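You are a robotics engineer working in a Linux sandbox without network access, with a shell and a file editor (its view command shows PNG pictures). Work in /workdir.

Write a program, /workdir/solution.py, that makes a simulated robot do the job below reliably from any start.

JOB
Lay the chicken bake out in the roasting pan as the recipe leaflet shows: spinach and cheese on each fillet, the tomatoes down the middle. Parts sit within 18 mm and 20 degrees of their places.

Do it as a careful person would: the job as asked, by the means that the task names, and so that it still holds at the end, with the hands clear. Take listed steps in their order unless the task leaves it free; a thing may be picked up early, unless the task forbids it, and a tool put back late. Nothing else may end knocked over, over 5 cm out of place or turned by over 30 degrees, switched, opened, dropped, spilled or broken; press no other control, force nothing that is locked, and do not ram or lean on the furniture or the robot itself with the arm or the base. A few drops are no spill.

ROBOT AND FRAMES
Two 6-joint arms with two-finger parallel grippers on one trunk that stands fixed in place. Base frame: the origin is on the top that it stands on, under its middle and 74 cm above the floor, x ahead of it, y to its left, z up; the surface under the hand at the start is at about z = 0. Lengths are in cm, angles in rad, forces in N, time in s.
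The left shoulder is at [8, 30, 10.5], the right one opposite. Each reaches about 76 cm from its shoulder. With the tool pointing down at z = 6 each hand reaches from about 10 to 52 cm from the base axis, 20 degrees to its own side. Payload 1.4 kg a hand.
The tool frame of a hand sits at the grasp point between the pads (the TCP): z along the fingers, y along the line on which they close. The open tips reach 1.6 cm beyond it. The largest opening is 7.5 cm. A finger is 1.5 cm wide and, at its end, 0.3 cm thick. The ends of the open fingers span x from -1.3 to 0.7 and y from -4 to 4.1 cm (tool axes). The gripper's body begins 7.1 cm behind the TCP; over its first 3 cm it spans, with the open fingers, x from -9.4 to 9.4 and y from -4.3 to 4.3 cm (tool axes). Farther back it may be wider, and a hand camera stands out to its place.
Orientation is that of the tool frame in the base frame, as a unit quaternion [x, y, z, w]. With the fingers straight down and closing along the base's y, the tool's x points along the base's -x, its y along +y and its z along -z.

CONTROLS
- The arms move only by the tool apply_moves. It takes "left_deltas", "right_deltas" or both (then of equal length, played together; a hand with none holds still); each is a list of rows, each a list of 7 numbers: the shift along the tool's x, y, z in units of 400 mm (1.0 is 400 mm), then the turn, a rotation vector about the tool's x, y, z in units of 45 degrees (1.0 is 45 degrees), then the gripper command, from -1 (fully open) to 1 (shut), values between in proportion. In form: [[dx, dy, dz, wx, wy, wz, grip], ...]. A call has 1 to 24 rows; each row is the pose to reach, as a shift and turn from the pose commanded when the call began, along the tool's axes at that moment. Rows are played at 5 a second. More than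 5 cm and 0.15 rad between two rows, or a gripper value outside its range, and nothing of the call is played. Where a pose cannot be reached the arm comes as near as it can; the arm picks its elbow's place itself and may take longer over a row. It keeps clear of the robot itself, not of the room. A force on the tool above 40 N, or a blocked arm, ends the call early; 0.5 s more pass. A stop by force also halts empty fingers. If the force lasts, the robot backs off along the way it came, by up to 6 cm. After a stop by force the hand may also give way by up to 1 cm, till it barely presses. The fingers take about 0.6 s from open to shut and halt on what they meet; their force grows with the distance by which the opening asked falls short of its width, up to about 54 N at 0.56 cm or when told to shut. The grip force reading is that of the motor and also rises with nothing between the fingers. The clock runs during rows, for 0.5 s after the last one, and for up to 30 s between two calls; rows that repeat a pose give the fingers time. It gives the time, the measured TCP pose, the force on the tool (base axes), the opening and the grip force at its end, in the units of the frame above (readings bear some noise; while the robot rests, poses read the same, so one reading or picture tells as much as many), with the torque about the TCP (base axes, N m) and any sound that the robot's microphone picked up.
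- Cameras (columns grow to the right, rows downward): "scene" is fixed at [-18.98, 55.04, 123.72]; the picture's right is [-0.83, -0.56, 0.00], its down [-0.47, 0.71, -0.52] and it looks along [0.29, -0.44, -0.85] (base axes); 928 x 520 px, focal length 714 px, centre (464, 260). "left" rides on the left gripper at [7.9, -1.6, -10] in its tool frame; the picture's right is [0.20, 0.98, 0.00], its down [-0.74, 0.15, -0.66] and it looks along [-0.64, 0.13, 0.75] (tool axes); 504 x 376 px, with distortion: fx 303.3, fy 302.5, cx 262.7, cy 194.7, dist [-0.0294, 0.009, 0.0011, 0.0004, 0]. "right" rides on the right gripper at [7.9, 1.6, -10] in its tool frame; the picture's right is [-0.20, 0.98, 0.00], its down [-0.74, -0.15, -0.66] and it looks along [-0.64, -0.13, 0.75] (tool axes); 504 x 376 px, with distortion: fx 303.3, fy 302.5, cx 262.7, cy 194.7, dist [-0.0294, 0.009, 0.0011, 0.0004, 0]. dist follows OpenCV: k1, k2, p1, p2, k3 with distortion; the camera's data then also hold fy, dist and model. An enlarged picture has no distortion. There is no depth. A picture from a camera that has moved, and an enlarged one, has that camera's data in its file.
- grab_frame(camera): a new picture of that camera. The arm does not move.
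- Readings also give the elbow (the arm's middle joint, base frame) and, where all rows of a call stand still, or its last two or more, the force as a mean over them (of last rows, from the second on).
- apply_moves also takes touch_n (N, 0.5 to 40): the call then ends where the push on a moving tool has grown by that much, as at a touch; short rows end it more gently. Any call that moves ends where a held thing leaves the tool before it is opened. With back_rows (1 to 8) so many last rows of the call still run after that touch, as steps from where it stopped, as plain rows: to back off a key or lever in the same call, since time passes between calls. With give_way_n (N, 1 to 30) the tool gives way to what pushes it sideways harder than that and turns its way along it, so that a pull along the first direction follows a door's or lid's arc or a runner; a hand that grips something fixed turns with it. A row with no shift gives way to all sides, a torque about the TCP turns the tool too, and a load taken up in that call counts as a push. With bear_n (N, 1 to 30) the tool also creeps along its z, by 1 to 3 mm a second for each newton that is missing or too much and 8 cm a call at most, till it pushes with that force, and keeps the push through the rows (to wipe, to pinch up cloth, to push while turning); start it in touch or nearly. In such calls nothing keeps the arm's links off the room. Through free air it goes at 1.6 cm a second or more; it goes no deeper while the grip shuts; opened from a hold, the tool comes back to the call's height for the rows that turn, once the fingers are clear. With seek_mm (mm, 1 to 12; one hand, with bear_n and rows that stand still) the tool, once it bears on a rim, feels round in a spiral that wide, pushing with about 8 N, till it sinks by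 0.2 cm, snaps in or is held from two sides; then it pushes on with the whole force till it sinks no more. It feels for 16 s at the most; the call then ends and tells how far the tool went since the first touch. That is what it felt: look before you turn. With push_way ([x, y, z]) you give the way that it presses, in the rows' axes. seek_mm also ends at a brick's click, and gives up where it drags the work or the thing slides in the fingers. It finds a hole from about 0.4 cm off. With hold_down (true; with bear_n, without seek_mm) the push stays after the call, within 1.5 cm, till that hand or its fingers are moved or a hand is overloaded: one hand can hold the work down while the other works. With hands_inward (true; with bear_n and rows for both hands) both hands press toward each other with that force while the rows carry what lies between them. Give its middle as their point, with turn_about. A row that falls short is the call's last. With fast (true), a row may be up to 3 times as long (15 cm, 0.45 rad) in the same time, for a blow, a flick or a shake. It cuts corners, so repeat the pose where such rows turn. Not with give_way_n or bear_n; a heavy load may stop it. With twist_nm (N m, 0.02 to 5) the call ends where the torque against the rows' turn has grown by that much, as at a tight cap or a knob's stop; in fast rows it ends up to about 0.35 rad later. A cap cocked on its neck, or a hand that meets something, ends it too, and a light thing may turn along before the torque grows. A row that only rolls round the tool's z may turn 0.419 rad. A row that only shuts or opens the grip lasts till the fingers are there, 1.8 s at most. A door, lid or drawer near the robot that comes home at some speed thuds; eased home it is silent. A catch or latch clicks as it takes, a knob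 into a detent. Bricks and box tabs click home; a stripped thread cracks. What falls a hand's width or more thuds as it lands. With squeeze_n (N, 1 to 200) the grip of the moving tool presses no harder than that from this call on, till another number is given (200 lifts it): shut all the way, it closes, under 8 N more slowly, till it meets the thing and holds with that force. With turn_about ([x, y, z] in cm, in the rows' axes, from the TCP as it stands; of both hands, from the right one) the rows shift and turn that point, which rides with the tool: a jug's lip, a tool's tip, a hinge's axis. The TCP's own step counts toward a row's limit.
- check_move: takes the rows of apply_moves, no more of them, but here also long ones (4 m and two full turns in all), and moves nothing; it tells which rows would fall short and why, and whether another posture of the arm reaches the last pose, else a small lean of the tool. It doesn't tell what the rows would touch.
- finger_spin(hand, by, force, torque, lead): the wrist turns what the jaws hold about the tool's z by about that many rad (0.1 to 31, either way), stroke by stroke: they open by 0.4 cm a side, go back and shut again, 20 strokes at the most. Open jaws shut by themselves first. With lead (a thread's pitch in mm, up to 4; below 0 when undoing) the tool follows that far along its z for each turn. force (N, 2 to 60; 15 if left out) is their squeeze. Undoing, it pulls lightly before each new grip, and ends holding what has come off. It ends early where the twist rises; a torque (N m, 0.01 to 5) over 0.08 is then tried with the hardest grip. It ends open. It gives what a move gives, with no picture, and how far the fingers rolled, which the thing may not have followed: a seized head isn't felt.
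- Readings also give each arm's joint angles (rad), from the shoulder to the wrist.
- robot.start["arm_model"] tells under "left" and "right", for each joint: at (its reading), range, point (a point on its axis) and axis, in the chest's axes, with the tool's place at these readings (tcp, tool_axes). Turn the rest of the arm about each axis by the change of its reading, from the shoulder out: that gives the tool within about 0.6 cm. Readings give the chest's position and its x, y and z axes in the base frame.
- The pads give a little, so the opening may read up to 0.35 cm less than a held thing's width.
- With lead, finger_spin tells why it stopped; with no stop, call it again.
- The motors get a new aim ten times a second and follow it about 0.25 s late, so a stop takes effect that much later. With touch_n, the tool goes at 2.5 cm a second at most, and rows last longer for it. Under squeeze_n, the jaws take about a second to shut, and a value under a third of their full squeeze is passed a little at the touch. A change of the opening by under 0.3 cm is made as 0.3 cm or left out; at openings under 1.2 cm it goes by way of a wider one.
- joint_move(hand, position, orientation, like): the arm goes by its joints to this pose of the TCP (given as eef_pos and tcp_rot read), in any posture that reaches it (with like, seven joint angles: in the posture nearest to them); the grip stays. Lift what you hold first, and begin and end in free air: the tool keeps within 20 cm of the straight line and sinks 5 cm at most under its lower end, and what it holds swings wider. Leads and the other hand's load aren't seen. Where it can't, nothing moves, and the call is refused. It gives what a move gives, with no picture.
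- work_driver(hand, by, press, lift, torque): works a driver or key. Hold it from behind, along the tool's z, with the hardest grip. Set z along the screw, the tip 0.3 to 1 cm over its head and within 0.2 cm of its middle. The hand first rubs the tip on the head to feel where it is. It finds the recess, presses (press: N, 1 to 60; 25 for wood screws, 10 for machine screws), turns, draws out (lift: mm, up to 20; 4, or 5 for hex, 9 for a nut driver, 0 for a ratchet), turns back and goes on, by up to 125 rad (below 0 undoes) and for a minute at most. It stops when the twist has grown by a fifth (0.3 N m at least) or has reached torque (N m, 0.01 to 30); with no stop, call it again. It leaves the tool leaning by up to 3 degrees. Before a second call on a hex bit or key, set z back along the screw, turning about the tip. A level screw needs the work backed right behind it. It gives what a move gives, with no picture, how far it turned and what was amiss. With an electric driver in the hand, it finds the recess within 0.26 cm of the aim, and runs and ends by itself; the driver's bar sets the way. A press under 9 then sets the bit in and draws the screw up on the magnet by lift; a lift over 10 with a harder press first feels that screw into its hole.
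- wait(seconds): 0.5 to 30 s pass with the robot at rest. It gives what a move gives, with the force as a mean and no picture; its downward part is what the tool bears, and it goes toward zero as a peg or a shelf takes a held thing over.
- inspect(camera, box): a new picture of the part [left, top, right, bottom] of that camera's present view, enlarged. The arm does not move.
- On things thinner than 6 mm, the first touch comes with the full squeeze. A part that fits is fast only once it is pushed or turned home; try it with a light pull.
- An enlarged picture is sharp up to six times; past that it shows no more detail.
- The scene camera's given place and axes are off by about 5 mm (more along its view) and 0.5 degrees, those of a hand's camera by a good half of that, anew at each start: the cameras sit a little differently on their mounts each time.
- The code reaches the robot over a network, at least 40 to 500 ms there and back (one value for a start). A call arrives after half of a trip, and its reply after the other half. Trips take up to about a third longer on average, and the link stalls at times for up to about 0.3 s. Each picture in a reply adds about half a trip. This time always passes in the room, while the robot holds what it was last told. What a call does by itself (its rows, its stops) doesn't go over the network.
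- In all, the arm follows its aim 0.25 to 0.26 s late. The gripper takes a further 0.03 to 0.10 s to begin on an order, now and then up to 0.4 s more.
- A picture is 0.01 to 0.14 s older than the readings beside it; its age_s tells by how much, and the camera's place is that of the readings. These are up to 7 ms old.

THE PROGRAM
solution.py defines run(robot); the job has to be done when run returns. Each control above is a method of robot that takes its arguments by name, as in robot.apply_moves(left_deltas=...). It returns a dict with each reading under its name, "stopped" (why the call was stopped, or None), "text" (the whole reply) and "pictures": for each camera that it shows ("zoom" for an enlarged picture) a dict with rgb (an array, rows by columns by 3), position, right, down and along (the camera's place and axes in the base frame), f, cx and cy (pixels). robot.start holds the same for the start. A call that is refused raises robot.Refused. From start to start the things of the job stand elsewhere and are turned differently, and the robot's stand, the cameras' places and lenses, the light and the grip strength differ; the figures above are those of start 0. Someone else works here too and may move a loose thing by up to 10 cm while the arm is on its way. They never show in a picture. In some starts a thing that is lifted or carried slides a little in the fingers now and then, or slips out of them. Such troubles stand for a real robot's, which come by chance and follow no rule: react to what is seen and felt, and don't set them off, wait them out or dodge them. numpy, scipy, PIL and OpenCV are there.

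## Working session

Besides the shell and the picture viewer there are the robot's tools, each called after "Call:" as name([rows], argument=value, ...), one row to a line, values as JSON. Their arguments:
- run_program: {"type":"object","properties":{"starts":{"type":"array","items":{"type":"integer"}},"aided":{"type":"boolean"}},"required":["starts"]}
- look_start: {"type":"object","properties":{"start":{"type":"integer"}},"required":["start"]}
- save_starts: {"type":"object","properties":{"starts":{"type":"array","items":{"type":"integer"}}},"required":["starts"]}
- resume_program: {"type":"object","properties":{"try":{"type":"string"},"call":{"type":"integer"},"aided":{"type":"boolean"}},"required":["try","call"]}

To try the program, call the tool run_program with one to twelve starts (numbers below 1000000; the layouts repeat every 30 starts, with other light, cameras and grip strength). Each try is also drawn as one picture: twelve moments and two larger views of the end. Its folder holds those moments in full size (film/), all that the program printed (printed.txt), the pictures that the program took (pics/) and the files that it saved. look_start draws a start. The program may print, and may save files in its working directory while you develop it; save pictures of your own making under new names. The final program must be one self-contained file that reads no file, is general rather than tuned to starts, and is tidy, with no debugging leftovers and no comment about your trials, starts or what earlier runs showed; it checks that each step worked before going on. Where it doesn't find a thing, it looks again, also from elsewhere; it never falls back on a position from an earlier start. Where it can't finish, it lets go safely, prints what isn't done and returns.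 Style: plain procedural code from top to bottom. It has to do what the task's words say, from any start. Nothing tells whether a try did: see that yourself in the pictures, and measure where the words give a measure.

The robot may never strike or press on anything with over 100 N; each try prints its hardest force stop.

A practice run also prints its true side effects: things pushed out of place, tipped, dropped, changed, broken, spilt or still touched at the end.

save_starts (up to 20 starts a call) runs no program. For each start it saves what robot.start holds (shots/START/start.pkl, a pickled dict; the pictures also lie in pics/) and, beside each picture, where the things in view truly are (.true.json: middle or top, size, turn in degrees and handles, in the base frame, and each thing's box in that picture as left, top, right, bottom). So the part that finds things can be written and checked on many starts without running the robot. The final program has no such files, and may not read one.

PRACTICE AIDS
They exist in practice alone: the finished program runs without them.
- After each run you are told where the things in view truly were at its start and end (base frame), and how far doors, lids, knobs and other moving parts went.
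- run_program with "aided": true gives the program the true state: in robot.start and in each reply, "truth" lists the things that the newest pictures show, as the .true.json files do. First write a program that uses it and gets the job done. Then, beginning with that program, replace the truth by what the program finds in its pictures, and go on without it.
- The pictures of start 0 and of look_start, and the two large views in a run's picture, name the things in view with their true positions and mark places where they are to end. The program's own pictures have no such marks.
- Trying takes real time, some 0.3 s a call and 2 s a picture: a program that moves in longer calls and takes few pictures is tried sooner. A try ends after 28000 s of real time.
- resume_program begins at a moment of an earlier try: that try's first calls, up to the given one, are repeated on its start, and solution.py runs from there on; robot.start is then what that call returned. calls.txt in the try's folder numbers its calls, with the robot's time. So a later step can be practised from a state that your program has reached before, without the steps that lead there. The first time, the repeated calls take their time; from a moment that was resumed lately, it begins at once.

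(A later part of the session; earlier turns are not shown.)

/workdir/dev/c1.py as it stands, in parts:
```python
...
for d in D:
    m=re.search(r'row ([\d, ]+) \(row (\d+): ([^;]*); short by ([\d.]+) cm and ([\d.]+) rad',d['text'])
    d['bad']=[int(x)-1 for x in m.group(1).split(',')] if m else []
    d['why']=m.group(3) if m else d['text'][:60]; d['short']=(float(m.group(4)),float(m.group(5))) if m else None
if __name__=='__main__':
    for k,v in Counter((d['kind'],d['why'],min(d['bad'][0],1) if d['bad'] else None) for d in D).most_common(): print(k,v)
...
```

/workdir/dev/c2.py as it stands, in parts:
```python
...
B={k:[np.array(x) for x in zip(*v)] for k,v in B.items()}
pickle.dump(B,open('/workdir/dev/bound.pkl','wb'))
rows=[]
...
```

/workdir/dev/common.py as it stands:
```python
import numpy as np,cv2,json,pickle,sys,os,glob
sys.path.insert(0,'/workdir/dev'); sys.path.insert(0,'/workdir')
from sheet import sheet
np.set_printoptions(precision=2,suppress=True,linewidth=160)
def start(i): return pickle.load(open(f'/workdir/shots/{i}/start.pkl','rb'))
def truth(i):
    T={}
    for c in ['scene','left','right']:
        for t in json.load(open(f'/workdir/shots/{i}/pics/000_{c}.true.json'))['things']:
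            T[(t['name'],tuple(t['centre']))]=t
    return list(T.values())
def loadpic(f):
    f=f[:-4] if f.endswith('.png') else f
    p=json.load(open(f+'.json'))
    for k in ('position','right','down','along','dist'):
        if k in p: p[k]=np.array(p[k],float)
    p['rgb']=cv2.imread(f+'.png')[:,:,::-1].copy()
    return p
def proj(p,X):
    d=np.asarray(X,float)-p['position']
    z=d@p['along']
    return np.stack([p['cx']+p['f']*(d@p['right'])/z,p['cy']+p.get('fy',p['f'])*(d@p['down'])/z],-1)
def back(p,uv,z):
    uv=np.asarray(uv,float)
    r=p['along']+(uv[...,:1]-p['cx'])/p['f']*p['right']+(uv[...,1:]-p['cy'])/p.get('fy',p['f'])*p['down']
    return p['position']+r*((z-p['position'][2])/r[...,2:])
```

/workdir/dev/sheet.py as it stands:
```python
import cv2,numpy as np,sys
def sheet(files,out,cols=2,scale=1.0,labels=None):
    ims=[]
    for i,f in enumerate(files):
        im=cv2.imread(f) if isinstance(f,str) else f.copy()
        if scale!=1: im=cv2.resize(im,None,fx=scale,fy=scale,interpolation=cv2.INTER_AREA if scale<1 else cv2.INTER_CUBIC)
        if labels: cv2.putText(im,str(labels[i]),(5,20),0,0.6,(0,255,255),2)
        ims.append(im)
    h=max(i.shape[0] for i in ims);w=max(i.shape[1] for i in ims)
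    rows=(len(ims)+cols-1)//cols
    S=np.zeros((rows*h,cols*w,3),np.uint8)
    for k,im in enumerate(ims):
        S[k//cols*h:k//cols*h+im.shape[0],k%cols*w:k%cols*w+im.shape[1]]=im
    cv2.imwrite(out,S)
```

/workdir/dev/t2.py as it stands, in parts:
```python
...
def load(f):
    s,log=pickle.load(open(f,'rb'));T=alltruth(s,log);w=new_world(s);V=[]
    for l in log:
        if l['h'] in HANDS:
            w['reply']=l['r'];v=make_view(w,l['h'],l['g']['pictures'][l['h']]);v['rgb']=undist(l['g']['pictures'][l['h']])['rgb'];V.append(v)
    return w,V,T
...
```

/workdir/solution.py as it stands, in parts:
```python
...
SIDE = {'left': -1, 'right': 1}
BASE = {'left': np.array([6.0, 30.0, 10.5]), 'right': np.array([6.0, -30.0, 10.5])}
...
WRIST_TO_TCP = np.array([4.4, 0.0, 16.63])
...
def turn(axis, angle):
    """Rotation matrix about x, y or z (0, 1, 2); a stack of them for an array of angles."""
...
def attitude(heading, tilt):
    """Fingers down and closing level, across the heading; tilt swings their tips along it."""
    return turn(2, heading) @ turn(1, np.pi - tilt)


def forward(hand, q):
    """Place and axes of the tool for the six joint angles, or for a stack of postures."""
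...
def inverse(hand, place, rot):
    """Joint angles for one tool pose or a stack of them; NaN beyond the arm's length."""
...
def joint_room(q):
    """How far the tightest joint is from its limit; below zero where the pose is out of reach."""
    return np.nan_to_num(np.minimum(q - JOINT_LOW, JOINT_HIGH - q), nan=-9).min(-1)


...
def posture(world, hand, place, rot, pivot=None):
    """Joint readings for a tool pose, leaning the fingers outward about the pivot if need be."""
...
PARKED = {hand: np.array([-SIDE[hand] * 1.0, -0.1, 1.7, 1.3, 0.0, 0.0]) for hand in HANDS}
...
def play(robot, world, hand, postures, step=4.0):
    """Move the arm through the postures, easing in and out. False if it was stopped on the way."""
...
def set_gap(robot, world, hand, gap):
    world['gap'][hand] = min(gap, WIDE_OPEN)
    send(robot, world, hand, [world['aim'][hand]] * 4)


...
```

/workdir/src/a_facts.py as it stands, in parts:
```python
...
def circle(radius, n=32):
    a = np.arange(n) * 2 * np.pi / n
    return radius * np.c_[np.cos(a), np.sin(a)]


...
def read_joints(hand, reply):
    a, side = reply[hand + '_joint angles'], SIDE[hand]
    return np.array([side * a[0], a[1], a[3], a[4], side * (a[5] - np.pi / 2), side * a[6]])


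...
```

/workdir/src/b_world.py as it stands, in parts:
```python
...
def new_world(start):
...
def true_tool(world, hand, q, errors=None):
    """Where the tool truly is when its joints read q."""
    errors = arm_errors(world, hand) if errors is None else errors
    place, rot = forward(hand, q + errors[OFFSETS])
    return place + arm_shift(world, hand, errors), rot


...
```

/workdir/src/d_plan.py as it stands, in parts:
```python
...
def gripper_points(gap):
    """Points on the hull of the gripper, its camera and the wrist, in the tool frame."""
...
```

```bash
cd /workdir/dev && cat > c3.py <<'E'
import numpy as np,pickle,sys
sys.path.insert(0,'/workdir')
from solution import *
from scipy.optimize import least_squares
np.set_printoptions(precision=2,suppress=True,linewidth=200)
B=pickle.load(open('bound.pkl','rb'))
SINGLE=np.array([[8.8,2,-11,2.1],[4.2,.5,-12.6,1.5],[-4.4,0,-13,3.8]])
WR=np.array([[-7.,0,0,3.5],[0,0,-7.4,4.5],[0,0,0,3]])
PAIR=np.array([[-.2,3.9,.8,1.3],[-.1,4.2,-2.5,1.8],[-.4,5.4,-6.1,1.9],[-7.9,4.6,-7.5,2.3],[-4.5,4.3,-6.5,2.8]])
# boxes: cx cz hx hy hz r
BOX=np.array([[0,0,2.5,2.5,5,1.2],[2,10.5,.5,1.5,.5,3.2],[0,13,.5,1.2,13,2.3],[-1,0,0,0,3.5,5.2],[-1,30,0,0,30,2]])
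parts=[SINGLE,WR,PAIR,BOX];cut=np.cumsum([a.size for a in parts])[:-1]
def unpack(x): return [v.reshape(a.shape) for v,a in zip(np.split(x,cut),parts)]
def box(P,b):
    d=abs(P-[b[0],0,b[1]])-abs(b[2:5]);return np.linalg.norm(np.maximum(d,0),axis=-1)+np.minimum(d.max(-1),0)-b[5]
def armd(P,q0,q1,base,b):
    F=P-base*[1,1,0];L=F@turn(2,q0);U=(L-[2,0,10.5])@turn(1,q1)
    return [box(F,b[0]),box(L,b[1]),box(U,b[2])]
def dist(x,kind,q,p,R):
    s,w,pr,b=unpack(x);hand='right' if kind=='own' else 'left'
    balls=np.vstack([s*[1,SIDE[hand],1,1],pr,pr*[1,-1,1,1]])
    P=p[:,None]+balls[:,:3]@np.swapaxes(R,1,2)
    W=(p-R@WRIST_TO_TCP)[:,None]+w[:,:3]@np.swapaxes(R@turn(2,-q[:,5]),1,2)
    P=np.concatenate([P,W],1);rad=np.r_[balls[:,3],w[:,3]]
    d=armd(P,q[:,0],q[:,1],BASE[hand],b)
    if kind!='own': d+=armd(P,PARKED['right'][0],PARKED['right'][1],BASE['right'],b)+[box(P,b[3]),box(P,b[4])]
    return np.stack(d,-1)-rad[None,:,None]
x0=np.concatenate([a.ravel() for a in parts])
def res(x,kinds=('own','other','trunk')): return np.concatenate([dist(x,k,*B[k][:3]).min((1,2)) for k in kinds]+[(x-x0)*1.5])
if __name__=='__main__':
    r=least_squares(res,x0,loss='soft_l1',f_scale=.4,max_nfev=30);x=r.x;np.save('c3.npy',x)
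    for a in unpack(x): print(a)
    for k in B:
        d=dist(x,k,*B[k][:3]);m=d.min((1,2));print(k,np.percentile(m,[0,1,5,25,50,75,95,99,100]))
        w=d.reshape(len(d),-1).argmin(1)
        for u in np.unique(w):
            if (w==u).sum()>12 or abs(m[w==u]).max()>1.5: print('   ball',u//d.shape[2],'body',u%d.shape[2],(w==u).sum(),np.percentile(m[w==u],[2,50,98]))
E
time python c3.py
```

```text
[[  8.72   1.93 -10.98   2.27]
 [  4.36   0.33 -12.68   1.53]
 [ -4.32  -0.08 -13.17   4.14]]
[[-8.13 -2.01  0.66  1.94]
 [-0.28  0.48 -7.05  1.96]
 [ 0.1  -0.01  0.08  2.96]]
[[-0.52  3.57 -0.01  2.09]
 [ 0.02  4.63 -3.18  1.74]
 [-0.21  5.54 -6.19  1.85]
 [-8.01  4.71 -5.87  2.41]
 [-4.79  3.25 -6.16  4.18]]
[[-0.39 -0.27  1.63  8.33  4.73  2.04]
 [ 0.97 10.16  0.4  -0.    0.19  4.6 ]
 [ 0.15 13.    0.51  1.39 13.    2.05]
 [-0.43  0.18  0.07  0.    3.68  4.83]
 [-0.98 30.   -0.26  0.53 30.   -0.05]]
own [-1.57 -1.07 -0.52 -0.18 -0.01  0.16  0.54  0.85  1.13]
   ball 0 body 0 102 [-1.02 -0.08  0.59]
   ball 0 body 1 451 [-0.48  0.01  0.77]
   ball 0 body 2 615 [-0.64 -0.04  0.94]
   ball 1 body 1 17 [-1.01 -0.08  0.51]
   ball 3 body 0 15 [-0.52 -0.28  0.49]
   ball 3 body 1 61 [-0.61 -0.02  0.48]
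   ball 4 body 1 70 [-0.46 -0.02  0.36]
   ball 5 body 1 428 [-0.53 -0.01  0.31]
   ball 6 body 0 90 [-1.28  0.11  0.98]
   ball 6 body 1 36 [-0.06  0.19  0.63]
   ball 7 body 0 23 [-0.47  0.24  0.41]
   ball 7 body 1 208 [-0.52 -0.04  0.7 ]
   ball 8 body 0 71 [-0.59 -0.17  0.6 ]
   ball 8 body 1 81 [-0.49 -0.01  0.35]
   ball 9 body 1 90 [-0.43 -0.02  0.3 ]
   ball 10 body 0 37 [-0.2   0.1   0.34]
   ball 10 body 1 576 [-0.34  0.01  0.3 ]
   ball 11 body 0 114 [-1.5  -0.4   0.62]
   ball 11 body 1 38 [-0.16  0.13  0.36]
   ball 12 body 0 17 [-0.9  -0.05  0.29]
   ball 12 body 1 217 [-0.58 -0.07  0.51]
trunk [-2.43 -1.64 -1.04 -0.29  0.    0.3   0.95  1.38  2.51]
   ball 0 body 0 20 [-1.45  0.1   0.6 ]
   ball 0 body 6 105 [-1.42 -0.18  1.32]
   ball 0 body 7 103 [-1.72  0.16  1.22]
   ball 1 body 7 6 [-0.07  0.2   1.73]
   ball 2 body 7 16 [-0.94 -0.07  1.56]
   ball 3 body 6 87 [-0.55  0.08  0.75]
   ball 4 body 6 30 [-0.36  0.02  0.21]
   ball 6 body 6 42 [-1.18  0.24  1.34]
   ball 6 body 7 24 [-1.61 -0.29  0.99]
   ball 7 body 6 24 [-0.59  0.01  1.04]
   ball 7 body 7 8 [-0.3   0.71  2.13]
   ball 8 body 6 218 [-0.8  -0.01  0.79]
   ball 9 body 6 142 [-0.31 -0.01  0.69]
   ball 10 body 6 50 [-0.95 -0.27  0.22]
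   ball 10 body 7 26 [-1.09 -0.19  0.8 ]
   ball 11 body 6 143 [-1.09  0.23  1.13]
   ball 11 body 7 70 [-1.69  0.06  1.51]
   ball 12 body 6 85 [-0.61 -0.03  1.06]
   ball 12 body 7 39 [-1.06  0.15  1.33]
   ball 13 body 7 39 [-1.89 -0.37  1.63]
   ball 14 body 7 28 [-1.93 -0.05  0.85]
other [-1.93 -1.5  -0.94 -0.25  0.07  0.34  0.69  1.08  2.12]
   ball 0 body 3 29 [-1.37 -0.1   0.48]
   ball 0 body 4 6 [-1.5  -0.49 -0.15]
   ball 3 body 3 28 [-1.72 -0.07  0.66]
   ball 3 body 4 5 [-1.64 -0.43  0.21]
   ball 6 body 3 41 [-1.46 -0.05  0.63]
   ball 6 body 4 19 [-0.85 -0.03  0.53]
   ball 7 body 3 25 [-1.06  0.    0.74]
   ball 8 body 3 92 [-0.74  0.16  0.69]
   ball 8 body 4 8 [-1.56 -0.16  0.74]
   ball 9 body 3 39 [-0.21  0.15  0.48]
   ball 10 body 3 27 [-0.2   0.29  0.64]
   ball 10 body 4 14 [-0.52  0.39  0.79]
   ball 11 body 4 38 [-0.65  0.19  0.95]
   ball 11 body 5 32 [-0.54 -0.11  0.77]
   ball 12 body 3 34 [-0.96  0.14  0.77]
   ball 12 body 4 22 [-0.26  0.27  0.54]
   ball 12 body 5 8 [-0.99 -0.22  1.78]
   ball 13 body 5 32 [-0.36  0.14  1.53]
real	1m16.178s
user	1m14.328s
sys	0m5.303s
```

```bash
cd /workdir/dev && grep -m1 SURVEY ../runs/012_start9/trace.txt; python - <<'E'
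from common import *
for s in range(20):
    T=truth(s); n=[t for t in T if 'tomato' in t['name']]
    print(s,len(T),[(t['name'][:6],*t['centre'][:2]) for t in n], [(t['name'][:6],*t['centre'][:2],t['yaw']) for t in T if 'leaf' in t['name'] or 'recipe' in t['name']])
E
```

```text
SURVEY call 107 n 16 pan 35.1 24.2 -0.0 -89 (18/0); fille 37.2 52.1 -0.0 -90 (6/0); toppi 37.1 -7.5 -0.1 -90 (17/0); fille 44.0 47.6 0.4 -177 (5/0); fille 30.5 47.6 0.4 176 (5/0); fille 44.0 56.5 0.4 -5 (4/0); fille 31.9 57.6 0.4 123 (4/0); red t 33.7 -14.8 0.4 (13/0); red t 9.7 -17.1 0.1 (7/0); yello 40.4 -14.8 0.4 (8/0); yello 45.9 -18.0 0.4 (8/0); spina 47.1 -0.2 0.4 (12/0); spina 40.4 -0.2 0.4 (12/0); spina 33.7 -0.2 0.4 (11/0); spina 25.4 -0.9 0.4 (14/0); mozza 46.9 -9.9 0.4 (7/0); mozza 40.4 -7.7 0.4 (10/0); chedd 33.7 -7.7 0.4 (13/0); chedd 11.4 -5.2 0.0 (5/0) leaflet [53.5 19.   0.   0. ] [ 0.3 -0.1 -0.6  1.8  3.  -1. ] [ 0.4  0.4 -1.3  1.7  0.5  0.9]
0 16 [('red ch', 28.9, -44.7), ('yellow', 44.6, -45.3), ('yellow', 33.4, -43.7)] []
1 16 [('red ch', 33.9, -34.7), ('yellow', 47.5, -36.5), ('yellow', 40.8, -33.6)] []
2 16 [('red ch', 32.6, -33.0), ('yellow', 49.9, -37.5), ('yellow', 44.1, -35.8)] []
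3 16 [('red ch', 33.2, -41.2), ('yellow', 47.3, -39.7), ('yellow', 40.6, -39.7)] []
4 16 [('red ch', 33.9, -24.7), ('yellow', 47.3, -24.7), ('yellow', 40.6, -24.7)] []
5 16 [('red ch', 33.9, -34.7), ('yellow', 47.3, -34.7), ('yellow', 40.6, -34.7)] []
6 16 [('red ch', 33.9, -44.7), ('yellow', 47.3, -44.7), ('yellow', 40.6, -44.7)] []
7 16 [('red ch', 34.5, -32.8), ('yellow', 49.4, -35.8), ('yellow', 40.6, -34.7), ('red ch', 15.7, -34.4)] []
8 16 [('red ch', 33.9, -14.7), ('yellow', 47.3, -14.7), ('yellow', 40.6, -14.7)] []
9 16 [('red ch', 33.9, -14.7), ('yellow', 46.0, -17.9), ('yellow', 40.6, -14.7)] []
10 16 [('red ch', 33.9, -34.7), ('yellow', 53.7, -37.6), ('yellow', 40.6, -34.7)] []
11 16 [('red ch', 33.9, -34.7), ('yellow', 47.3, -34.7), ('yellow', 40.6, -34.7)] []
12 16 [('red ch', 33.9, -24.7), ('yellow', 49.3, -24.0), ('yellow', 40.6, -24.7), ('red ch', 27.2, -24.7)] []
13 16 [('red ch', 35.2, -39.3), ('yellow', 48.5, -40.5), ('yellow', 40.2, -38.4)] []
14 16 [('red ch', 33.9, -34.7), ('yellow', 47.3, -34.7), ('yellow', 40.6, -34.7)] []
15 16 [('red ch', 32.7, -23.1), ('yellow', 47.3, -24.7), ('yellow', 40.6, -24.7), ('red ch', 27.2, -24.7)] []
16 16 [('red ch', 33.8, -33.8), ('yellow', 47.3, -34.7), ('yellow', 38.6, -33.4), ('red ch', 25.1, -33.4)] []
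17 16 [('red ch', 33.9, -14.7), ('yellow', 47.3, -14.7), ('yellow', 40.6, -14.7)] []
18 16 [('red ch', 31.4, -28.7), ('yellow', 48.3, -30.3), ('yellow', 40.6, -29.7), ('red ch', 17.7, -27.8)] []
19 16 [('red ch', 33.8, -35.3), ('yellow', 48.1, -37.3), ('yellow', 43.2, -36.1)] []
```

```bash
cd /workdir/dev && cat > c5.py <<'E'
from c3 import *
x=np.load('c3.npy');s,w,pr,b=unpack(x)
# contact samples on the fixed base: print the ball centres pushed to the surface
for k in ('own','other'):
    q,p,R,_=B[k];d=dist(x,k,q,p,R);w_=d.reshape(len(d),-1).argmin(1);ball,body=w_//d.shape[2],w_%d.shape[2];m=d.min((1,2))
    balls=np.vstack([s*[1,1 if k=='own' else -1,1,1],pr,pr*[1,-1,1,1]])
    sel=np.where((body==(0 if k=='own' else 3))&(ball<13))[0]
    P=np.array([p[i]+R[i]@balls[ball[i],:3]-[6,-30,0] for i in sel]);
    for lo,hi in ((0,3),(3,6),(6,9),(9,11),(11,15)):
        for z0,z1 in ((0,3),(3,6),(6,8),(8,12)):
            u=(abs(P[:,1])>=lo)&(abs(P[:,1])<hi)&(P[:,2]>=z0)&(P[:,2]<z1)
            if u.sum()>3: print(k,'y',lo,hi,'z',z0,z1,u.sum(),'x',P[u,0].mean().round(1),np.percentile(m[sel][u],[10,50,90]))
E
python c5.py
cat > red.py <<'E'
from common import *
for s in range(20):
    p=start(s)['pictures']['scene'];rgb=p['rgb'].astype(float)+8
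    m=((np.log(rgb[...,0]/rgb[...,1])>1.1)&(rgb[...,0]>90)).astype(np.uint8)
    n,l,st,c=cv2.connectedComponentsWithStats(m)
    p={k:np.array(v) if k!='rgb' else v for k,v in p.items()}
    print(s,[tuple(back(p,c[i],1.5)[:2].round(0).tolist()) for i in range(1,n) if st[i,4]>60])
E
python red.py
```

```text
own y 0 3 z 0 3 66 x 5.1 [-0.48 -0.24 -0.05]
own y 0 3 z 3 6 23 x 5.6 [-0.28  0.25  0.57]
own y 3 6 z 0 3 49 x 5.1 [-1.3  -0.73  0.03]
own y 3 6 z 3 6 74 x 5.4 [-0.44  0.05  0.45]
own y 3 6 z 6 8 10 x 5.0 [0.03 0.18 0.33]
own y 6 9 z 0 3 96 x 6.0 [-0.72  0.02  0.33]
own y 6 9 z 3 6 83 x 6.3 [0.12 0.36 0.78]
own y 6 9 z 6 8 17 x 4.2 [-1.05 -0.28  0.37]
own y 6 9 z 8 12 4 x 2.1 [-0.64 -0.58 -0.47]
own y 9 11 z 3 6 22 x 4.8 [-0.64 -0.24  0.05]
own y 9 11 z 6 8 16 x 4.9 [-0.52 -0.11  0.19]
other y 3 6 z 3 6 4 x 5.4 [0.03 0.22 0.35]
other y 6 9 z 0 3 18 x 5.2 [-0.72 -0.15  0.39]
other y 6 9 z 3 6 19 x 5.7 [0.1  0.3  0.63]
other y 6 9 z 6 8 21 x 2.8 [-1.36 -0.05  0.44]
other y 6 9 z 8 12 7 x 1.9 [-0.82 -0.1   0.52]
other y 9 11 z 0 3 21 x 4.6 [-1.47 -0.11  0.55]
other y 9 11 z 3 6 40 x 4.6 [-0.18  0.1   0.33]
other y 9 11 z 6 8 33 x 3.4 [-0.88  0.05  0.38]
other y 9 11 z 8 12 17 x 3.8 [-0.51  0.23  0.67]
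other y 11 15 z 0 3 35 x 2.6 [-0.89 -0.01  0.58]
other y 11 15 z 3 6 43 x 2.6 [-0.21  0.1   0.39]
other y 11 15 z 6 8 31 x 2.1 [-0.03  0.08  0.45]
other y 11 15 z 8 12 35 x 1.8 [-0.79  0.16  0.66]
0 []
1 [(86.0, 14.0), (34.0, -33.0), (27.0, -33.0)]
2 []
3 [(33.0, -41.0), (17.0, -41.0)]
4 [(35.0, -26.0), (27.0, -28.0)]
5 [(81.0, -7.0), (34.0, -35.0)]
6 [(88.0, -39.0), (34.0, -44.0)]
7 [(15.0, -34.0)]
8 [(81.0, 16.0), (35.0, -14.0), (28.0, -14.0)]
9 [(86.0, 23.0), (34.0, -15.0), (10.0, -17.0)]
10 [(16.0, -37.0)]
11 [(90.0, -32.0), (34.0, -33.0), (27.0, -33.0)]
12 [(104.0, 6.0), (34.0, -25.0), (27.0, -25.0)]
13 [(37.0, -41.0), (25.0, -45.0)]
14 [(33.0, -35.0), (12.0, -37.0)]
15 [(35.0, -24.0), (30.0, -26.0)]
16 [(34.0, -33.0), (25.0, -33.0)]
17 [(33.0, -14.0), (24.0, -17.0)]
18 [(80.0, -8.0), (32.0, -29.0), (18.0, -28.0)]
19 [(93.0, 31.0), (34.0, -35.0), (27.0, -35.0)]
```

```bash
cd /workdir/dev && grep -m1 SURVEY ../runs/012_start4/trace.txt | grep -o 'leaflet.*'; cat > c6.py <<'E'
from c3 import *
x=np.load('c3.npy')
st,log=pickle.load(open('/workdir/runs/012_start4/log.pkl','rb'))
for n in range(580,588):
    r=log[n][2]
    if 'left_eef_pos' not in r: continue
    q=read_joints('left',r);o=[]
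    for off in (np.zeros(6),np.radians(eval(sys.argv[1]))):
        w=new_world(st);w['x'][:6]=off;p,R=true_tool(w,'left',q)
        d=dist(x,'other',(q+off)[None],p[None],R[None])[0];o+=[p,np.unravel_index(d.argmin(),d.shape),d.min().round(1)]
    print(n+1,log[n][0],r['left_wrist_force'],r['left_ft_torque'],r['left_finger_gap'],*o,read_joints('right',r))
E
python c6.py "[0,0,0,0,0,0]"
```

```text
leaflet [53.75 14.5   0.    0.  ] [ 0.2 -0.2 -0.4 -2.4  1.8  1.2] [ 0.8  0.2 -0.6  7.3  0.2  1.3]
581 apply_moves [-0.6, -1.9, 0.6] [0.08, -0.03, 0.05] 5.98 [ 14.81 -16.41   4.42] (np.int64(7), np.int64(3)) 0.5 [ 14.81 -16.41   4.42] (np.int64(7), np.int64(3)) 0.5 [-1.   -0.1   1.71  1.3   0.    0.01]
582 wait [-0.7, 6.6, -0.8] [0.09, -0.02, -0.01] 5.98 [ 14.82 -16.45   4.42] (np.int64(7), np.int64(3)) 0.5 [ 14.82 -16.45   4.42] (np.int64(7), np.int64(3)) 0.5 [-1.   -0.1   1.71  1.3   0.    0.01]
584 apply_moves [1.7, -3.9, 7.7] [-0.28, 0.42, 0.01] 5.98 [ 15.11 -16.54   3.75] (np.int64(7), np.int64(3)) -0.0 [ 15.11 -16.54   3.75] (np.int64(7), np.int64(3)) -0.0 [-1.   -0.1   1.71  1.3   0.    0.01]
585 wait [1.5, -3.2, 8.6] [-0.28, 0.41, -0.02] 5.98 [ 15.11 -16.49   3.7 ] (np.int64(7), np.int64(3)) -0.1 [ 15.11 -16.49   3.7 ] (np.int64(7), np.int64(3)) -0.1 [-1.   -0.1   1.71  1.3   0.    0.01]
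586 apply_moves [1.3, -4.0, 7.8] [-0.23, 0.39, 0.01] 5.98 [ 15.11 -16.49   3.7 ] (np.int64(7), np.int64(3)) -0.1 [ 15.11 -16.49   3.7 ] (np.int64(7), np.int64(3)) -0.1 [-1.   -0.1   1.71  1.3   0.    0.01]
587 apply_moves [1.0, -8.6, 2.7] [0.01, -0.03, 0.05] 5.98 [ 15.05 -16.84  11.05] (np.int64(13), np.int64(5)) 1.8 [ 15.05 -16.84  11.05] (np.int64(13), np.int64(5)) 1.8 [-1.   -0.1   1.71  1.3   0.    0.01]
588 apply_moves [0.2, -6.9, 3.0] [-0.01, 0.03, -0.04] 5.98 [ 14.56 -15.    14.78] (np.int64(13), np.int64(5)) 3.9 [ 14.56 -15.    14.78] (np.int64(13), np.int64(5)) 3.9 [-1.   -0.1   1.71  1.3   0.    0.01]
```

```bash
cd /workdir && cat > dev/exp7.py <<'E'

def run(robot):
    import time,pickle
    world = new_world(robot.start)
    rng=np.random.default_rng(int(abs(robot.start['right_eef_pos'][0])*1000+abs(robot.start['left_eef_pos'][1])*100)+1)
    play(robot, world, 'left', [PARKED['left']])
    play(robot, world, 'right', [posture(world,'right',np.array([30,-30,14.]),attitude(0,0))])
    out=[]
    def chk(hand,place,rot,gap,kind):
        q=inverse(hand,place,rot); ok=joint_room(q)>0.03
        if not ok.any(): return
        a=ok.argmax(); b=a+(np.r_[ok[a:],False]).argmin()
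        if b-a<3: return
        place,rot,q=place[a:b],rot[a:b],q[a:b]
        origin, axes = forward(hand, world['aim'][hand])
        rows = np.c_[(place - origin) @ axes / 40, Rotation.from_matrix(axes.T @ rot).as_rotvec() / (np.pi / 4), np.full(len(place), 1-2*gap/7.5)]
        try: r=robot.check_move(**{hand+'_deltas':rows.tolist()})
        except robot.Refused as e: print(e); return
        out.append(dict(hand=hand,q=q,gap=gap,real=world['gap'][hand],text=r['text'],kind=kind,other=dict(world['aim'])))
        return r['text'][:160]
    for real in (7.5,4.0):
        set_gap(robot,world,'right',real)
        for g in (7.5,4.0):
            r=np.linspace(18,6.5,24); print(real,g,chk('right',np.c_[6+r,np.full(24,-30),np.full(24,2)],np.tile(attitude(1.5,0),(24,1,1)),g,'own'))
    for real in (4.0,5.0,6.0,7.5):
        set_gap(robot,world,'right',real)
        t=time.time()
        while time.time()-t<(150 if real<7 else 80):
            az=rng.uniform(-1.5,1.5)
            R=attitude(az+rng.uniform(-1.9,1.9),np.radians(rng.uniform(-55,15)))@turn(0,rng.normal()*0.12)
            z=rng.uniform(1,2.5) if rng.random()<.7 else rng.uniform(2.5,10)
            r=np.linspace(18+3*abs(az),6.5+2*abs(az),24); place=np.c_[6+r*np.cos(az),-30+r*np.sin(az),np.full(24,z)]
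            chk('right',place,np.tile(R,(24,1,1)),real,'own')
    pickle.dump(out,open('chk.pkl','wb')); print(len(out))
E
cat src/[a-e]_*.py dev/exp7.py > solution.py
```

```text
(no output)
```

Call:
run_program(starts=[13], aided=true)

```text
start 13: the program ran to its end; ended at 358 s after 3233 calls; force stops 0; side effects: none; picture: runs/015_start13/film.png
truly, at the start (base frame, cm): foil-lined roasting pan middle [31.6, -2.0, 2.0], turned -23.0 degrees; raw chicken fillet middle [39.2, 35.2, 1.5], turned 7.0 degrees; spinach portion middle [46.4, -26.0, 1.2], turned -92.0 degrees; mozzarella round middle [46.1, -33.4, 1.2], turned -92.0 degrees; red cherry tomato middle [35.2, -39.3, 1.7], turned -178.0 degrees; raw chicken fillet middle [40.9, 26.4, 1.5], turned -165.0 degrees; spinach portion middle [39.7, -25.8, 1.2], turned -42.0 degrees; cheddar round middle [32.8, -32.9, 1.2], turned -92.0 degrees; yellow cherry tomato middle [48.5, -40.5, 1.7], turned -26.0 degrees; raw chicken fillet middle [25.8, 32.5, 1.5], turned 15.0 degrees; spinach portion middle [33.0, -25.6, 1.2], turned 8.0 degrees; cheddar round middle [26.1, -32.7, 1.2], turned -92.0 degrees; yellow cherry tomato middle [40.2, -38.4, 1.7], turned -134.0 degrees; raw chicken fillet middle [27.6, 23.7, 1.5], turned -173.0 degrees; spinach portion middle [25.4, -26.4, 1.2], turned -61.0 degrees; mozzarella round middle [39.5, -33.2, 1.2], turned -92.0 degrees
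truly, at the end (base frame, cm): foil-lined roasting pan middle [31.6, -2.0, 2.0], turned -23.0 degrees; raw chicken fillet middle [39.2, 35.2, 1.5], turned 7.0 degrees; spinach portion middle [46.4, -26.0, 1.2], turned -92.0 degrees; mozzarella round middle [46.1, -33.4, 1.2], turned -92.0 degrees; red cherry tomato middle [35.2, -39.3, 1.7], turned -178.0 degrees; raw chicken fillet middle [40.9, 26.4, 1.5], turned -165.0 degrees; spinach portion middle [39.7, -25.8, 1.2], turned -42.0 degrees; cheddar round middle [32.8, -32.9, 1.2], turned -92.0 degrees; yellow cherry tomato middle [48.5, -40.5, 1.7], turned -26.0 degrees; raw chicken fillet middle [25.8, 32.5, 1.5], turned 15.0 degrees; spinach portion middle [33.0, -25.6, 1.2], turned 8.0 degrees; cheddar round middle [26.1, -32.7, 1.2], turned -92.0 degrees; yellow cherry tomato middle [40.2, -38.4, 1.7], turned -134.0 degrees; raw chicken fillet middle [27.6, 23.7, 1.5], turned -173.0 degrees; spinach portion middle [25.4, -26.4, 1.2], turned -61.0 degrees; mozzarella round middle [39.5, -33.2, 1.2], turned -92.0 degrees
7.5 7.5 right hand would fall short: row 13, 14, 15, 16, 17, 18, 19, 20, 21, 22, 23, 24 (row 13: the arm would meet the robot's body; short by 0.7 cm and 0.0 rad; no cl
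7.5 4.0 right hand would fall short: row 13, 14, 15, 16, 17, 18, 19, 20, 21, 22, 23, 24 (row 13: the arm would meet the robot's body; short by 0.7 cm and 0.0 rad; no cl
4.0 7.5 right hand would fall short: row 16, 17, 18, 19, 20, 21, 22, 23, 24 (row 16: the arm would meet the robot's body; short by 0.4 cm and 0.0 rad; no clear posture 
4.0 4.0 right hand would fall short: row 16, 17, 18, 19, 20, 21, 22, 23, 24 (row 16: the arm would meet the robot's body; short by 0.4 cm and 0.0 rad; no clear posture 
3225
```

```bash
cd /workdir/dev && cat > c7.py <<'E'
import numpy as np,pickle,sys,re
sys.path.insert(0,'/workdir')
from solution import *
from scipy.optimize import least_squares
np.set_printoptions(precision=2,suppress=True,linewidth=200)
B={}
for f in ('014_start0','014_start13','015_start13'):
  for d in pickle.load(open(f'/workdir/runs/{f}/chk.pkl','rb')):
    m=re.search(r'row (\d+): ([^;]*); short by ([\d.]+) cm and ([\d.]+) rad',d['text'])
    if m and int(m[1])>1 and 'meet' in m[2] and float(m[4])<.01:
        h=d['hand'];k=int(m[1])-1;p,R=forward(h,d['q'][k-1:k+1]);u=(p[0]-p[1])/np.linalg.norm(p[0]-p[1])
        pl=p[1]+u*float(m[3]);B.setdefault(d['kind']+('2' if 'real' in d else ''),[]).append((inverse(h,pl,R[1]),pl,R[1],d.get('real',7.5)))
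B={k:[np.array(x) for x in zip(*v)] for k,v in B.items()}
B['own']=[a[::2] for a in B['own']]; B['trunk']=[a[::2] for a in B['trunk']]
SINGLE=np.array([[8.7,1.9,-11,2.2],[4.3,.3,-12.6,1.5],[-4.4,0,-13,4.1],[-1.,0,-9,2.5],[-8,0,-9,2.5]])
WR=np.array([[-7.,0,0,3.5]])
FING=np.array([[0,.1,1,1],[-.4,.4,-1,1.4],[0,1.1,-3.5,1.4],[-.2,1.8,-6.1,1.8],[-8,1.3,-6,1.8],[-2.8,.7,-3,1.8],[-5,1,-5,2.2]])
BOX=np.array([[0,0,3.6,10,6.2,.2],[1,10.2,.4,.1,.2,4.5],[0,13,.5,1.4,13,2.],[-.4,0,0,0,3.7,4.8],[-1,30,0,0,30,1.]])
parts=[SINGLE,WR,FING,BOX];cut=np.cumsum([a.size for a in parts])[:-1]
def unpack(x): return [v.reshape(a.shape) for v,a in zip(np.split(x,cut),parts)]
def box(P,b):
    d=abs(P-[b[0],0,b[1]])-abs(b[2:5]);return np.linalg.norm(np.maximum(d,0),axis=-1)+np.minimum(d.max(-1),0)-b[5]
def armd(P,q0,q1,base,b):
    F=P-base*[1,1,0];L=F@turn(2,q0);U=(L-[2,0,10.5])@turn(1,q1)
    return [box(F,b[0]),box(L,b[1]),box(U,b[2])]
def dist(x,kind,q,p,R,gap):
    s,w,f,b=unpack(x);hand='right' if 'own' in kind else 'left'
    F=f[None,:,:3]+gap[:,None,None]*[0,.5,0]
    L=np.concatenate([np.broadcast_to(s[:,:3]*[1,SIDE[hand],1],(len(q),len(s),3)),F,F*[1,-1,1]],1)
    P=p[:,None]+L@np.swapaxes(R,1,2)
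    W=(p-R@WRIST_TO_TCP)[:,None]+(w[:,:3]*[1,0,1])@np.swapaxes(R@turn(2,-q[:,5]),1,2)
    P=np.concatenate([P,W],1);rad=np.r_[s[:,3],f[:,3],f[:,3],w[:,3]]
    d=armd(P,q[:,0],q[:,1],BASE[hand],b)
    if hand=='left': d+=armd(P,PARKED['right'][0],PARKED['right'][1],BASE['right'],b)+[box(P,b[3]),box(P,b[4])]
    return np.stack(d,-1)-rad[None,:,None]
x0=np.concatenate([a.ravel() for a in parts])
def res(x): return np.concatenate([dist(x,k,*B[k]).min((1,2))*(1 if 'own' in k else .5) for k in B]+[(x-x0)*1.])
if __name__=='__main__':
    r=least_squares(res,x0,loss='soft_l1',f_scale=.4,max_nfev=35);x=r.x;np.save('c7.npy',x)
    for a in unpack(x): print(a)
    for k in B:
        d=dist(x,k,*B[k]);m=d.min((1,2));print(k,len(m),np.percentile(m,[0,1,5,25,50,75,95,99,100]))
        w=d.reshape(len(d),-1).argmin(1)
        if k=='own2':
          for u in np.unique(w):
            if (w==u).sum()>12 or abs(m[w==u]).max()>1.5: print('   ball',u//d.shape[2],'body',u%d.shape[2],(w==u).sum(),np.percentile(m[w==u],[2,50,98]))
E
time python c7.py
```

```text
[[  8.8    2.01 -11.31   2.14]
 [  4.49   0.18 -12.44   1.66]
 [ -4.41   0.01 -13.     4.  ]
 [ -1.     0.    -9.     2.5 ]
 [ -7.95   0.08  -8.96   2.4 ]]
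[[-7.09  0.    0.09  3.36]]
[[ 0.18  0.34  0.16  1.1 ]
 [ 0.06  0.09 -1.03  1.55]
 [ 0.28  1.33 -3.81  1.42]
 [-0.22  1.76 -6.21  1.83]
 [-8.24  1.4  -5.92  1.96]
 [-3.18  0.15 -2.51  2.18]
 [-4.76  1.14 -6.55  2.51]]
[[-0.74 -0.28  2.8   8.85  5.92  0.99]
 [ 1.16 10.24  0.24  0.04  0.25  4.64]
 [ 0.15 13.    0.59  1.25 13.    2.36]
 [-0.39  0.29  0.   -0.01  3.99  4.85]
 [-1.18 30.    0.   -0.   30.    0.57]]
own 1694 [-1.38 -0.98 -0.56 -0.22 -0.03  0.17  0.51  0.85  1.1 ]
trunk 685 [-2.92 -2.23 -1.11 -0.35 -0.    0.32  1.    1.39  1.83]
other 548 [-1.41 -1.17 -0.68 -0.22  0.09  0.39  0.86  1.5   2.44]
own2 2841 [-2.52 -1.   -0.61 -0.23 -0.01  0.21  0.64  1.38  7.44]
   ball 0 body 1 284 [-0.49 -0.01  0.64]
   ball 0 body 2 631 [-0.76  0.07  0.84]
   ball 1 body 1 21 [-0.48  0.05  0.43]
   ball 5 body 0 142 [-1.39 -0.07  1.77]
   ball 6 body 0 40 [-0.54 -0.07  0.79]
   ball 7 body 0 93 [-0.54  0.06  5.63]
   ball 7 body 1 57 [-0.4  -0.07  0.27]
   ball 8 body 0 55 [-0.37  0.09  2.34]
   ball 8 body 1 241 [-0.74 -0.11  0.26]
   ball 9 body 0 23 [-0.57  0.1   0.47]
   ball 10 body 0 34 [-0.47  0.14  1.82]
   ball 11 body 0 59 [-0.54  0.03  2.41]
   ball 11 body 1 20 [-0.22 -0.04  0.16]
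   ball 12 body 0 225 [-1.65 -0.09  1.39]
   ball 12 body 1 21 [-0.16  0.07  1.01]
   ball 13 body 0 46 [-0.44  0.1   0.59]
   ball 13 body 1 23 [-0.24 -0.04  0.19]
   ball 14 body 0 159 [-0.49  0.02  0.56]
   ball 14 body 1 74 [-0.37 -0.1   0.8 ]
   ball 15 body 0 109 [-0.55  0.05  0.52]
   ball 15 body 1 287 [-0.31 -0.    0.45]
   ball 16 body 0 19 [-0.8  -0.27  0.06]
   ball 17 body 0 48 [-1.25 -0.13  0.53]
   ball 18 body 0 69 [-0.71 -0.13  0.48]
   ball 18 body 1 28 [-0.37  0.14  0.38]
real	2m3.968s
user	2m1.310s
sys	0m8.591s
```

```bash
cd /workdir/dev && cat > c8.py <<'E'
from c7 import *
x=np.load('c7.npy');s,w,f,b=unpack(x)
q,p,R,g=B['own2'];d=dist(x,'own2',q,p,R,g);w_=d.reshape(len(d),-1).argmin(1);ball,body=w_//d.shape[2],w_%d.shape[2];m=d.min((1,2))
for i in np.where(m>1.5)[0][:14]: print(q[i],p[i],g[i],round(m[i],1),ball[i])
img=np.full((900,1400,3),255,np.uint8)
for i in np.where((body==0)&(ball>4)&(ball<19))[0]:
    k=(ball[i]-5)%7;sg=1 if ball[i]<12 else -1
    P=p[i]+R[i]@((f[k,:3]+[0,g[i]/2,0])*[1,sg,1])-[6,-30,0]
    c=np.clip(m[i],-1.2,1.2)/1.2;col=(int(200*max(-c,0)+50),int(180*(1-abs(c))),int(200*max(c,0)+50))
    cv2.circle(img,(int(700+P[1]*45),int(400-P[0]*45)),3 if k else 6,col,-1)
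    cv2.circle(img,(int(700+P[1]*45),int(890-P[2]*35)),3 if k else 6,col,-1)
cv2.rectangle(img,(int(700-10*45),int(400-3.6*45)),(int(700+10*45),480),(0,0,0))
cv2.imwrite('o.png',img)
E
python c8.py
```

```text
[ 1.57  0.13  2.44  1.02  0.46 -0.93] [ 16.6  -17.54   1.83] 4.0 1.9 11
[-1.47  0.28  2.08  1.44 -0.06 -0.04] [  8.14 -42.53   6.33] 4.0 1.6 12
[ 1.41  0.43  1.95  1.23  0.07 -0.36] [ 11.77 -11.01   1.53] 4.0 6.3 0
[-1.49  0.37  2.06  1.44 -0.07 -0.01] [  8.2  -42.61   5.41] 4.0 1.5 12
[ 1.45  0.61  1.75  1.42  0.07 -0.13] [10.16 -9.59  2.41] 4.0 6.2 0
[ 1.58  0.37  2.07  1.46  0.28 -0.35] [ 12.04 -16.9    6.49] 4.0 1.6 5
[ 0.63  0.48  2.16  1.39 -0.25  0.19] [ 11.46 -19.96   3.88] 4.0 1.8 12
[ 1.62  0.06  2.41  0.92  0.38 -0.84] [ 14.38 -14.15   1.08] 5.0 2.4 8
[ 1.53  0.63  1.96  1.32  0.45 -0.36] [ 15.38 -13.     1.42] 5.0 5.8 0
[ 1.51  0.56  2.06  1.25  0.51 -0.45] [ 16.76 -14.16   1.61] 5.0 5.6 7
[ 1.39  0.26  2.05  1.02 -0.12 -0.18] [ 8.79 -8.    1.24] 5.0 6.8 0
[ 1.53  0.24  2.41  1.01  0.61 -0.83] [ 18.68 -17.29   2.18] 5.0 2.5 11
[ 1.55  0.22  2.4   1.03  0.59 -0.77] [ 18.04 -17.48   2.44] 5.0 2.2 8
[ 1.57  0.19  2.32  1.04  0.39 -0.61] [ 14.55 -15.53   1.67] 5.0 2.5 7
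```

View /workdir/dev/o.png

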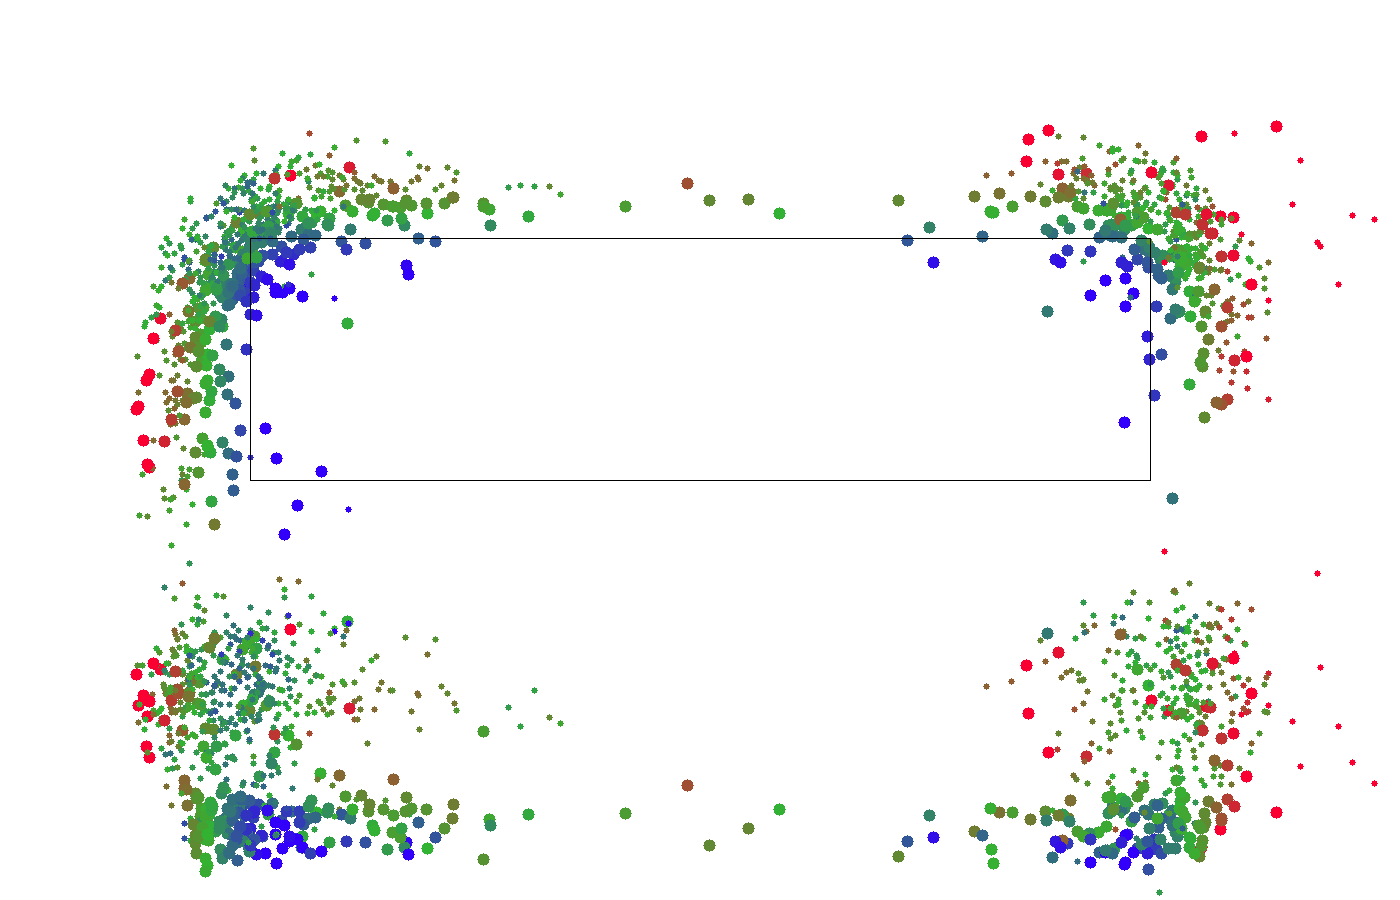

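```bash
cd /workdir/dev && python - <<'E'
s=open('c7.py').read()
s=s.replace("BOX=np.array([[0,0,3.6,10,6.2,.2]","BOX=np.array([[-.3,3.3,0.2,7,0.2,4.2]")
s=s.replace("    if hand=='left': d+=armd(P,PARKED['right'][0],PARKED['right'][1],BASE['right'],b)+[box(P,b[3]),box(P,b[4])]","    d+=[box(P,b[3]),box(P,b[4])]\n    if hand=='left': d+=armd(P,PARKED['right'][0],PARKED['right'][1],BASE['right'],b)")
s=s.replace("(x-x0)*1.]","(x-x0)*.5]")
open('c7.py','w').write(s)
E
time python c7.py; python c8.py
```

```text
[[  8.61   1.98 -10.8    2.  ]
 [  4.33   0.28 -12.56   1.52]
 [ -4.39  -0.04 -13.01   4.01]
 [ -1.    -0.    -9.     2.5 ]
 [ -8.     0.06  -8.99   2.47]]
[[-6.96  0.    0.01  3.5 ]]
[[-0.12 -0.03  0.92  1.16]
 [-0.14  0.15 -1.08  1.41]
 [ 0.06  1.07 -3.59  1.32]
 [-0.33  1.58 -6.16  1.7 ]
 [-8.08  1.41 -5.87  1.86]
 [-2.99  0.36 -2.82  1.78]
 [-5.    0.94 -5.6   2.32]]
[[ 0.07  4.3   0.26  7.17 -0.    3.58]
 [ 1.18 10.23  0.42 -0.    0.4   4.71]
 [ 0.17 13.    0.7   1.38 13.    2.23]
 [-0.27  0.09  0.13  0.    3.79  4.97]
 [-1.03 30.   -0.   -0.05 30.    0.85]]
own 1694 [-1.99 -0.78 -0.51 -0.19 -0.02  0.15  0.47  0.72  0.95]
trunk 685 [-3.41 -2.79 -1.28 -0.3  -0.    0.22  0.86  1.24  1.87]
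other 548 [-2.39 -1.62 -0.86 -0.06  0.2   0.37  0.73  1.12  2.32]
own2 2841 [-2.24 -0.73 -0.47 -0.18 -0.01  0.19  0.55  0.81  1.46]
   ball 0 body 1 365 [-0.55 -0.02  0.8 ]
   ball 0 body 2 522 [-0.7   0.06  0.86]
   ball 1 body 1 19 [-0.42  0.12  0.58]
   ball 5 body 0 97 [-1.55 -0.05  0.59]
   ball 6 body 0 89 [-0.38  0.03  0.47]
   ball 7 body 0 114 [-0.32  0.09  0.51]
   ball 7 body 1 39 [-0.39 -0.03  0.29]
   ball 8 body 0 43 [-0.11  0.16  0.57]
   ball 8 body 1 234 [-0.63 -0.08  0.32]
   ball 9 body 0 25 [-0.48  0.11  0.48]
   ball 10 body 0 25 [-0.04  0.21  0.48]
   ball 11 body 0 69 [-0.44  0.1   0.5 ]
   ball 11 body 1 16 [-0.47  0.16  0.45]
   ball 12 body 0 123 [-0.78 -0.02  0.55]
   ball 12 body 1 13 [-0.24  0.1   0.26]
   ball 13 body 0 153 [-0.6  -0.02  0.35]
   ball 13 body 1 29 [-0.3  -0.01  0.18]
   ball 14 body 0 231 [-0.29 -0.03  0.41]
   ball 14 body 1 53 [-0.31 -0.08  0.29]
   ball 15 body 0 93 [-0.49 -0.04  0.43]
   ball 15 body 1 278 [-0.28  0.02  0.44]
   ball 16 body 0 19 [-0.97 -0.32  0.01]
   ball 17 body 0 39 [-0.84 -0.2   0.12]
   ball 18 body 0 76 [-0.55 -0.2   0.19]
   ball 18 body 1 16 [-0.43  0.22  0.72]
   ball 19 body 3 16 [-0.48  0.11  0.88]
real	1m55.684s
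user	1m54.309s
sys	0m6.764s
```

```bash
cd /workdir/dev && cat > c6.py <<'E'
from c7 import *
x=np.load('c7.npy');s,w_,f,b=unpack(x)
st,log=pickle.load(open('/workdir/runs/012_start4/log.pkl','rb'))
off=np.radians([0.2,-0.2,-0.4,-2.4,1.8,1.2]);w=new_world(st);w['x'][:6]=off
for n,(k,kw,r) in enumerate(log[:1830]):
    if k!='wait' or n<570: continue
    q=read_joints('left',r);o=[];p,R=true_tool(w,'left',q);g=np.array([r['left_finger_gap']])
    if p[1]>-10 or p[2]>7 or p[0]>22: continue
    d0=dist(x,'other',q[None],*[a[None] for a in forward('left',q)],g)[0]
    d=dist(x,'other',(q+off)[None],p[None],R[None],g)[0];i=np.unravel_index(d.argmin(),d.shape)
    F=np.array(r['left_mean force']);T=np.array(r['left_ft_torque'])*100
    pts=gripper_points(g[0])@R.T+p;bd=box(pts-[6,-30,0],[0,0,3.6,10,6.5,0])
    print(n+1,F,T,p,int(i[0]),int(i[1]),d0.min().round(1),d.min().round(1),'box',bd.min().round(1),pts[bd.argmin()])
E
python c6.py
```

```text
Traceback (most recent call last):
  File "/workdir/dev/c6.py", line 12, in <module>
    pts=gripper_points(g[0])@R.T+p;bd=box(pts-[6,-30,0],[0,0,3.6,10,6.5,0])
                                      ~~~^^^^^^^^^^^^^^^^^^^^^^^^^^^^^^^^^^
  File "/workdir/dev/c7.py", line 22, in box
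    d=abs(P-[b[0],0,b[1]])-abs(b[2:5]);return np.linalg.norm(np.maximum(d,0),axis=-1)+np.minimum(d.max(-1),0)-b[5]
                           ~~~^^^^^^^^
TypeError: bad operand type for abs(): 'list'
```

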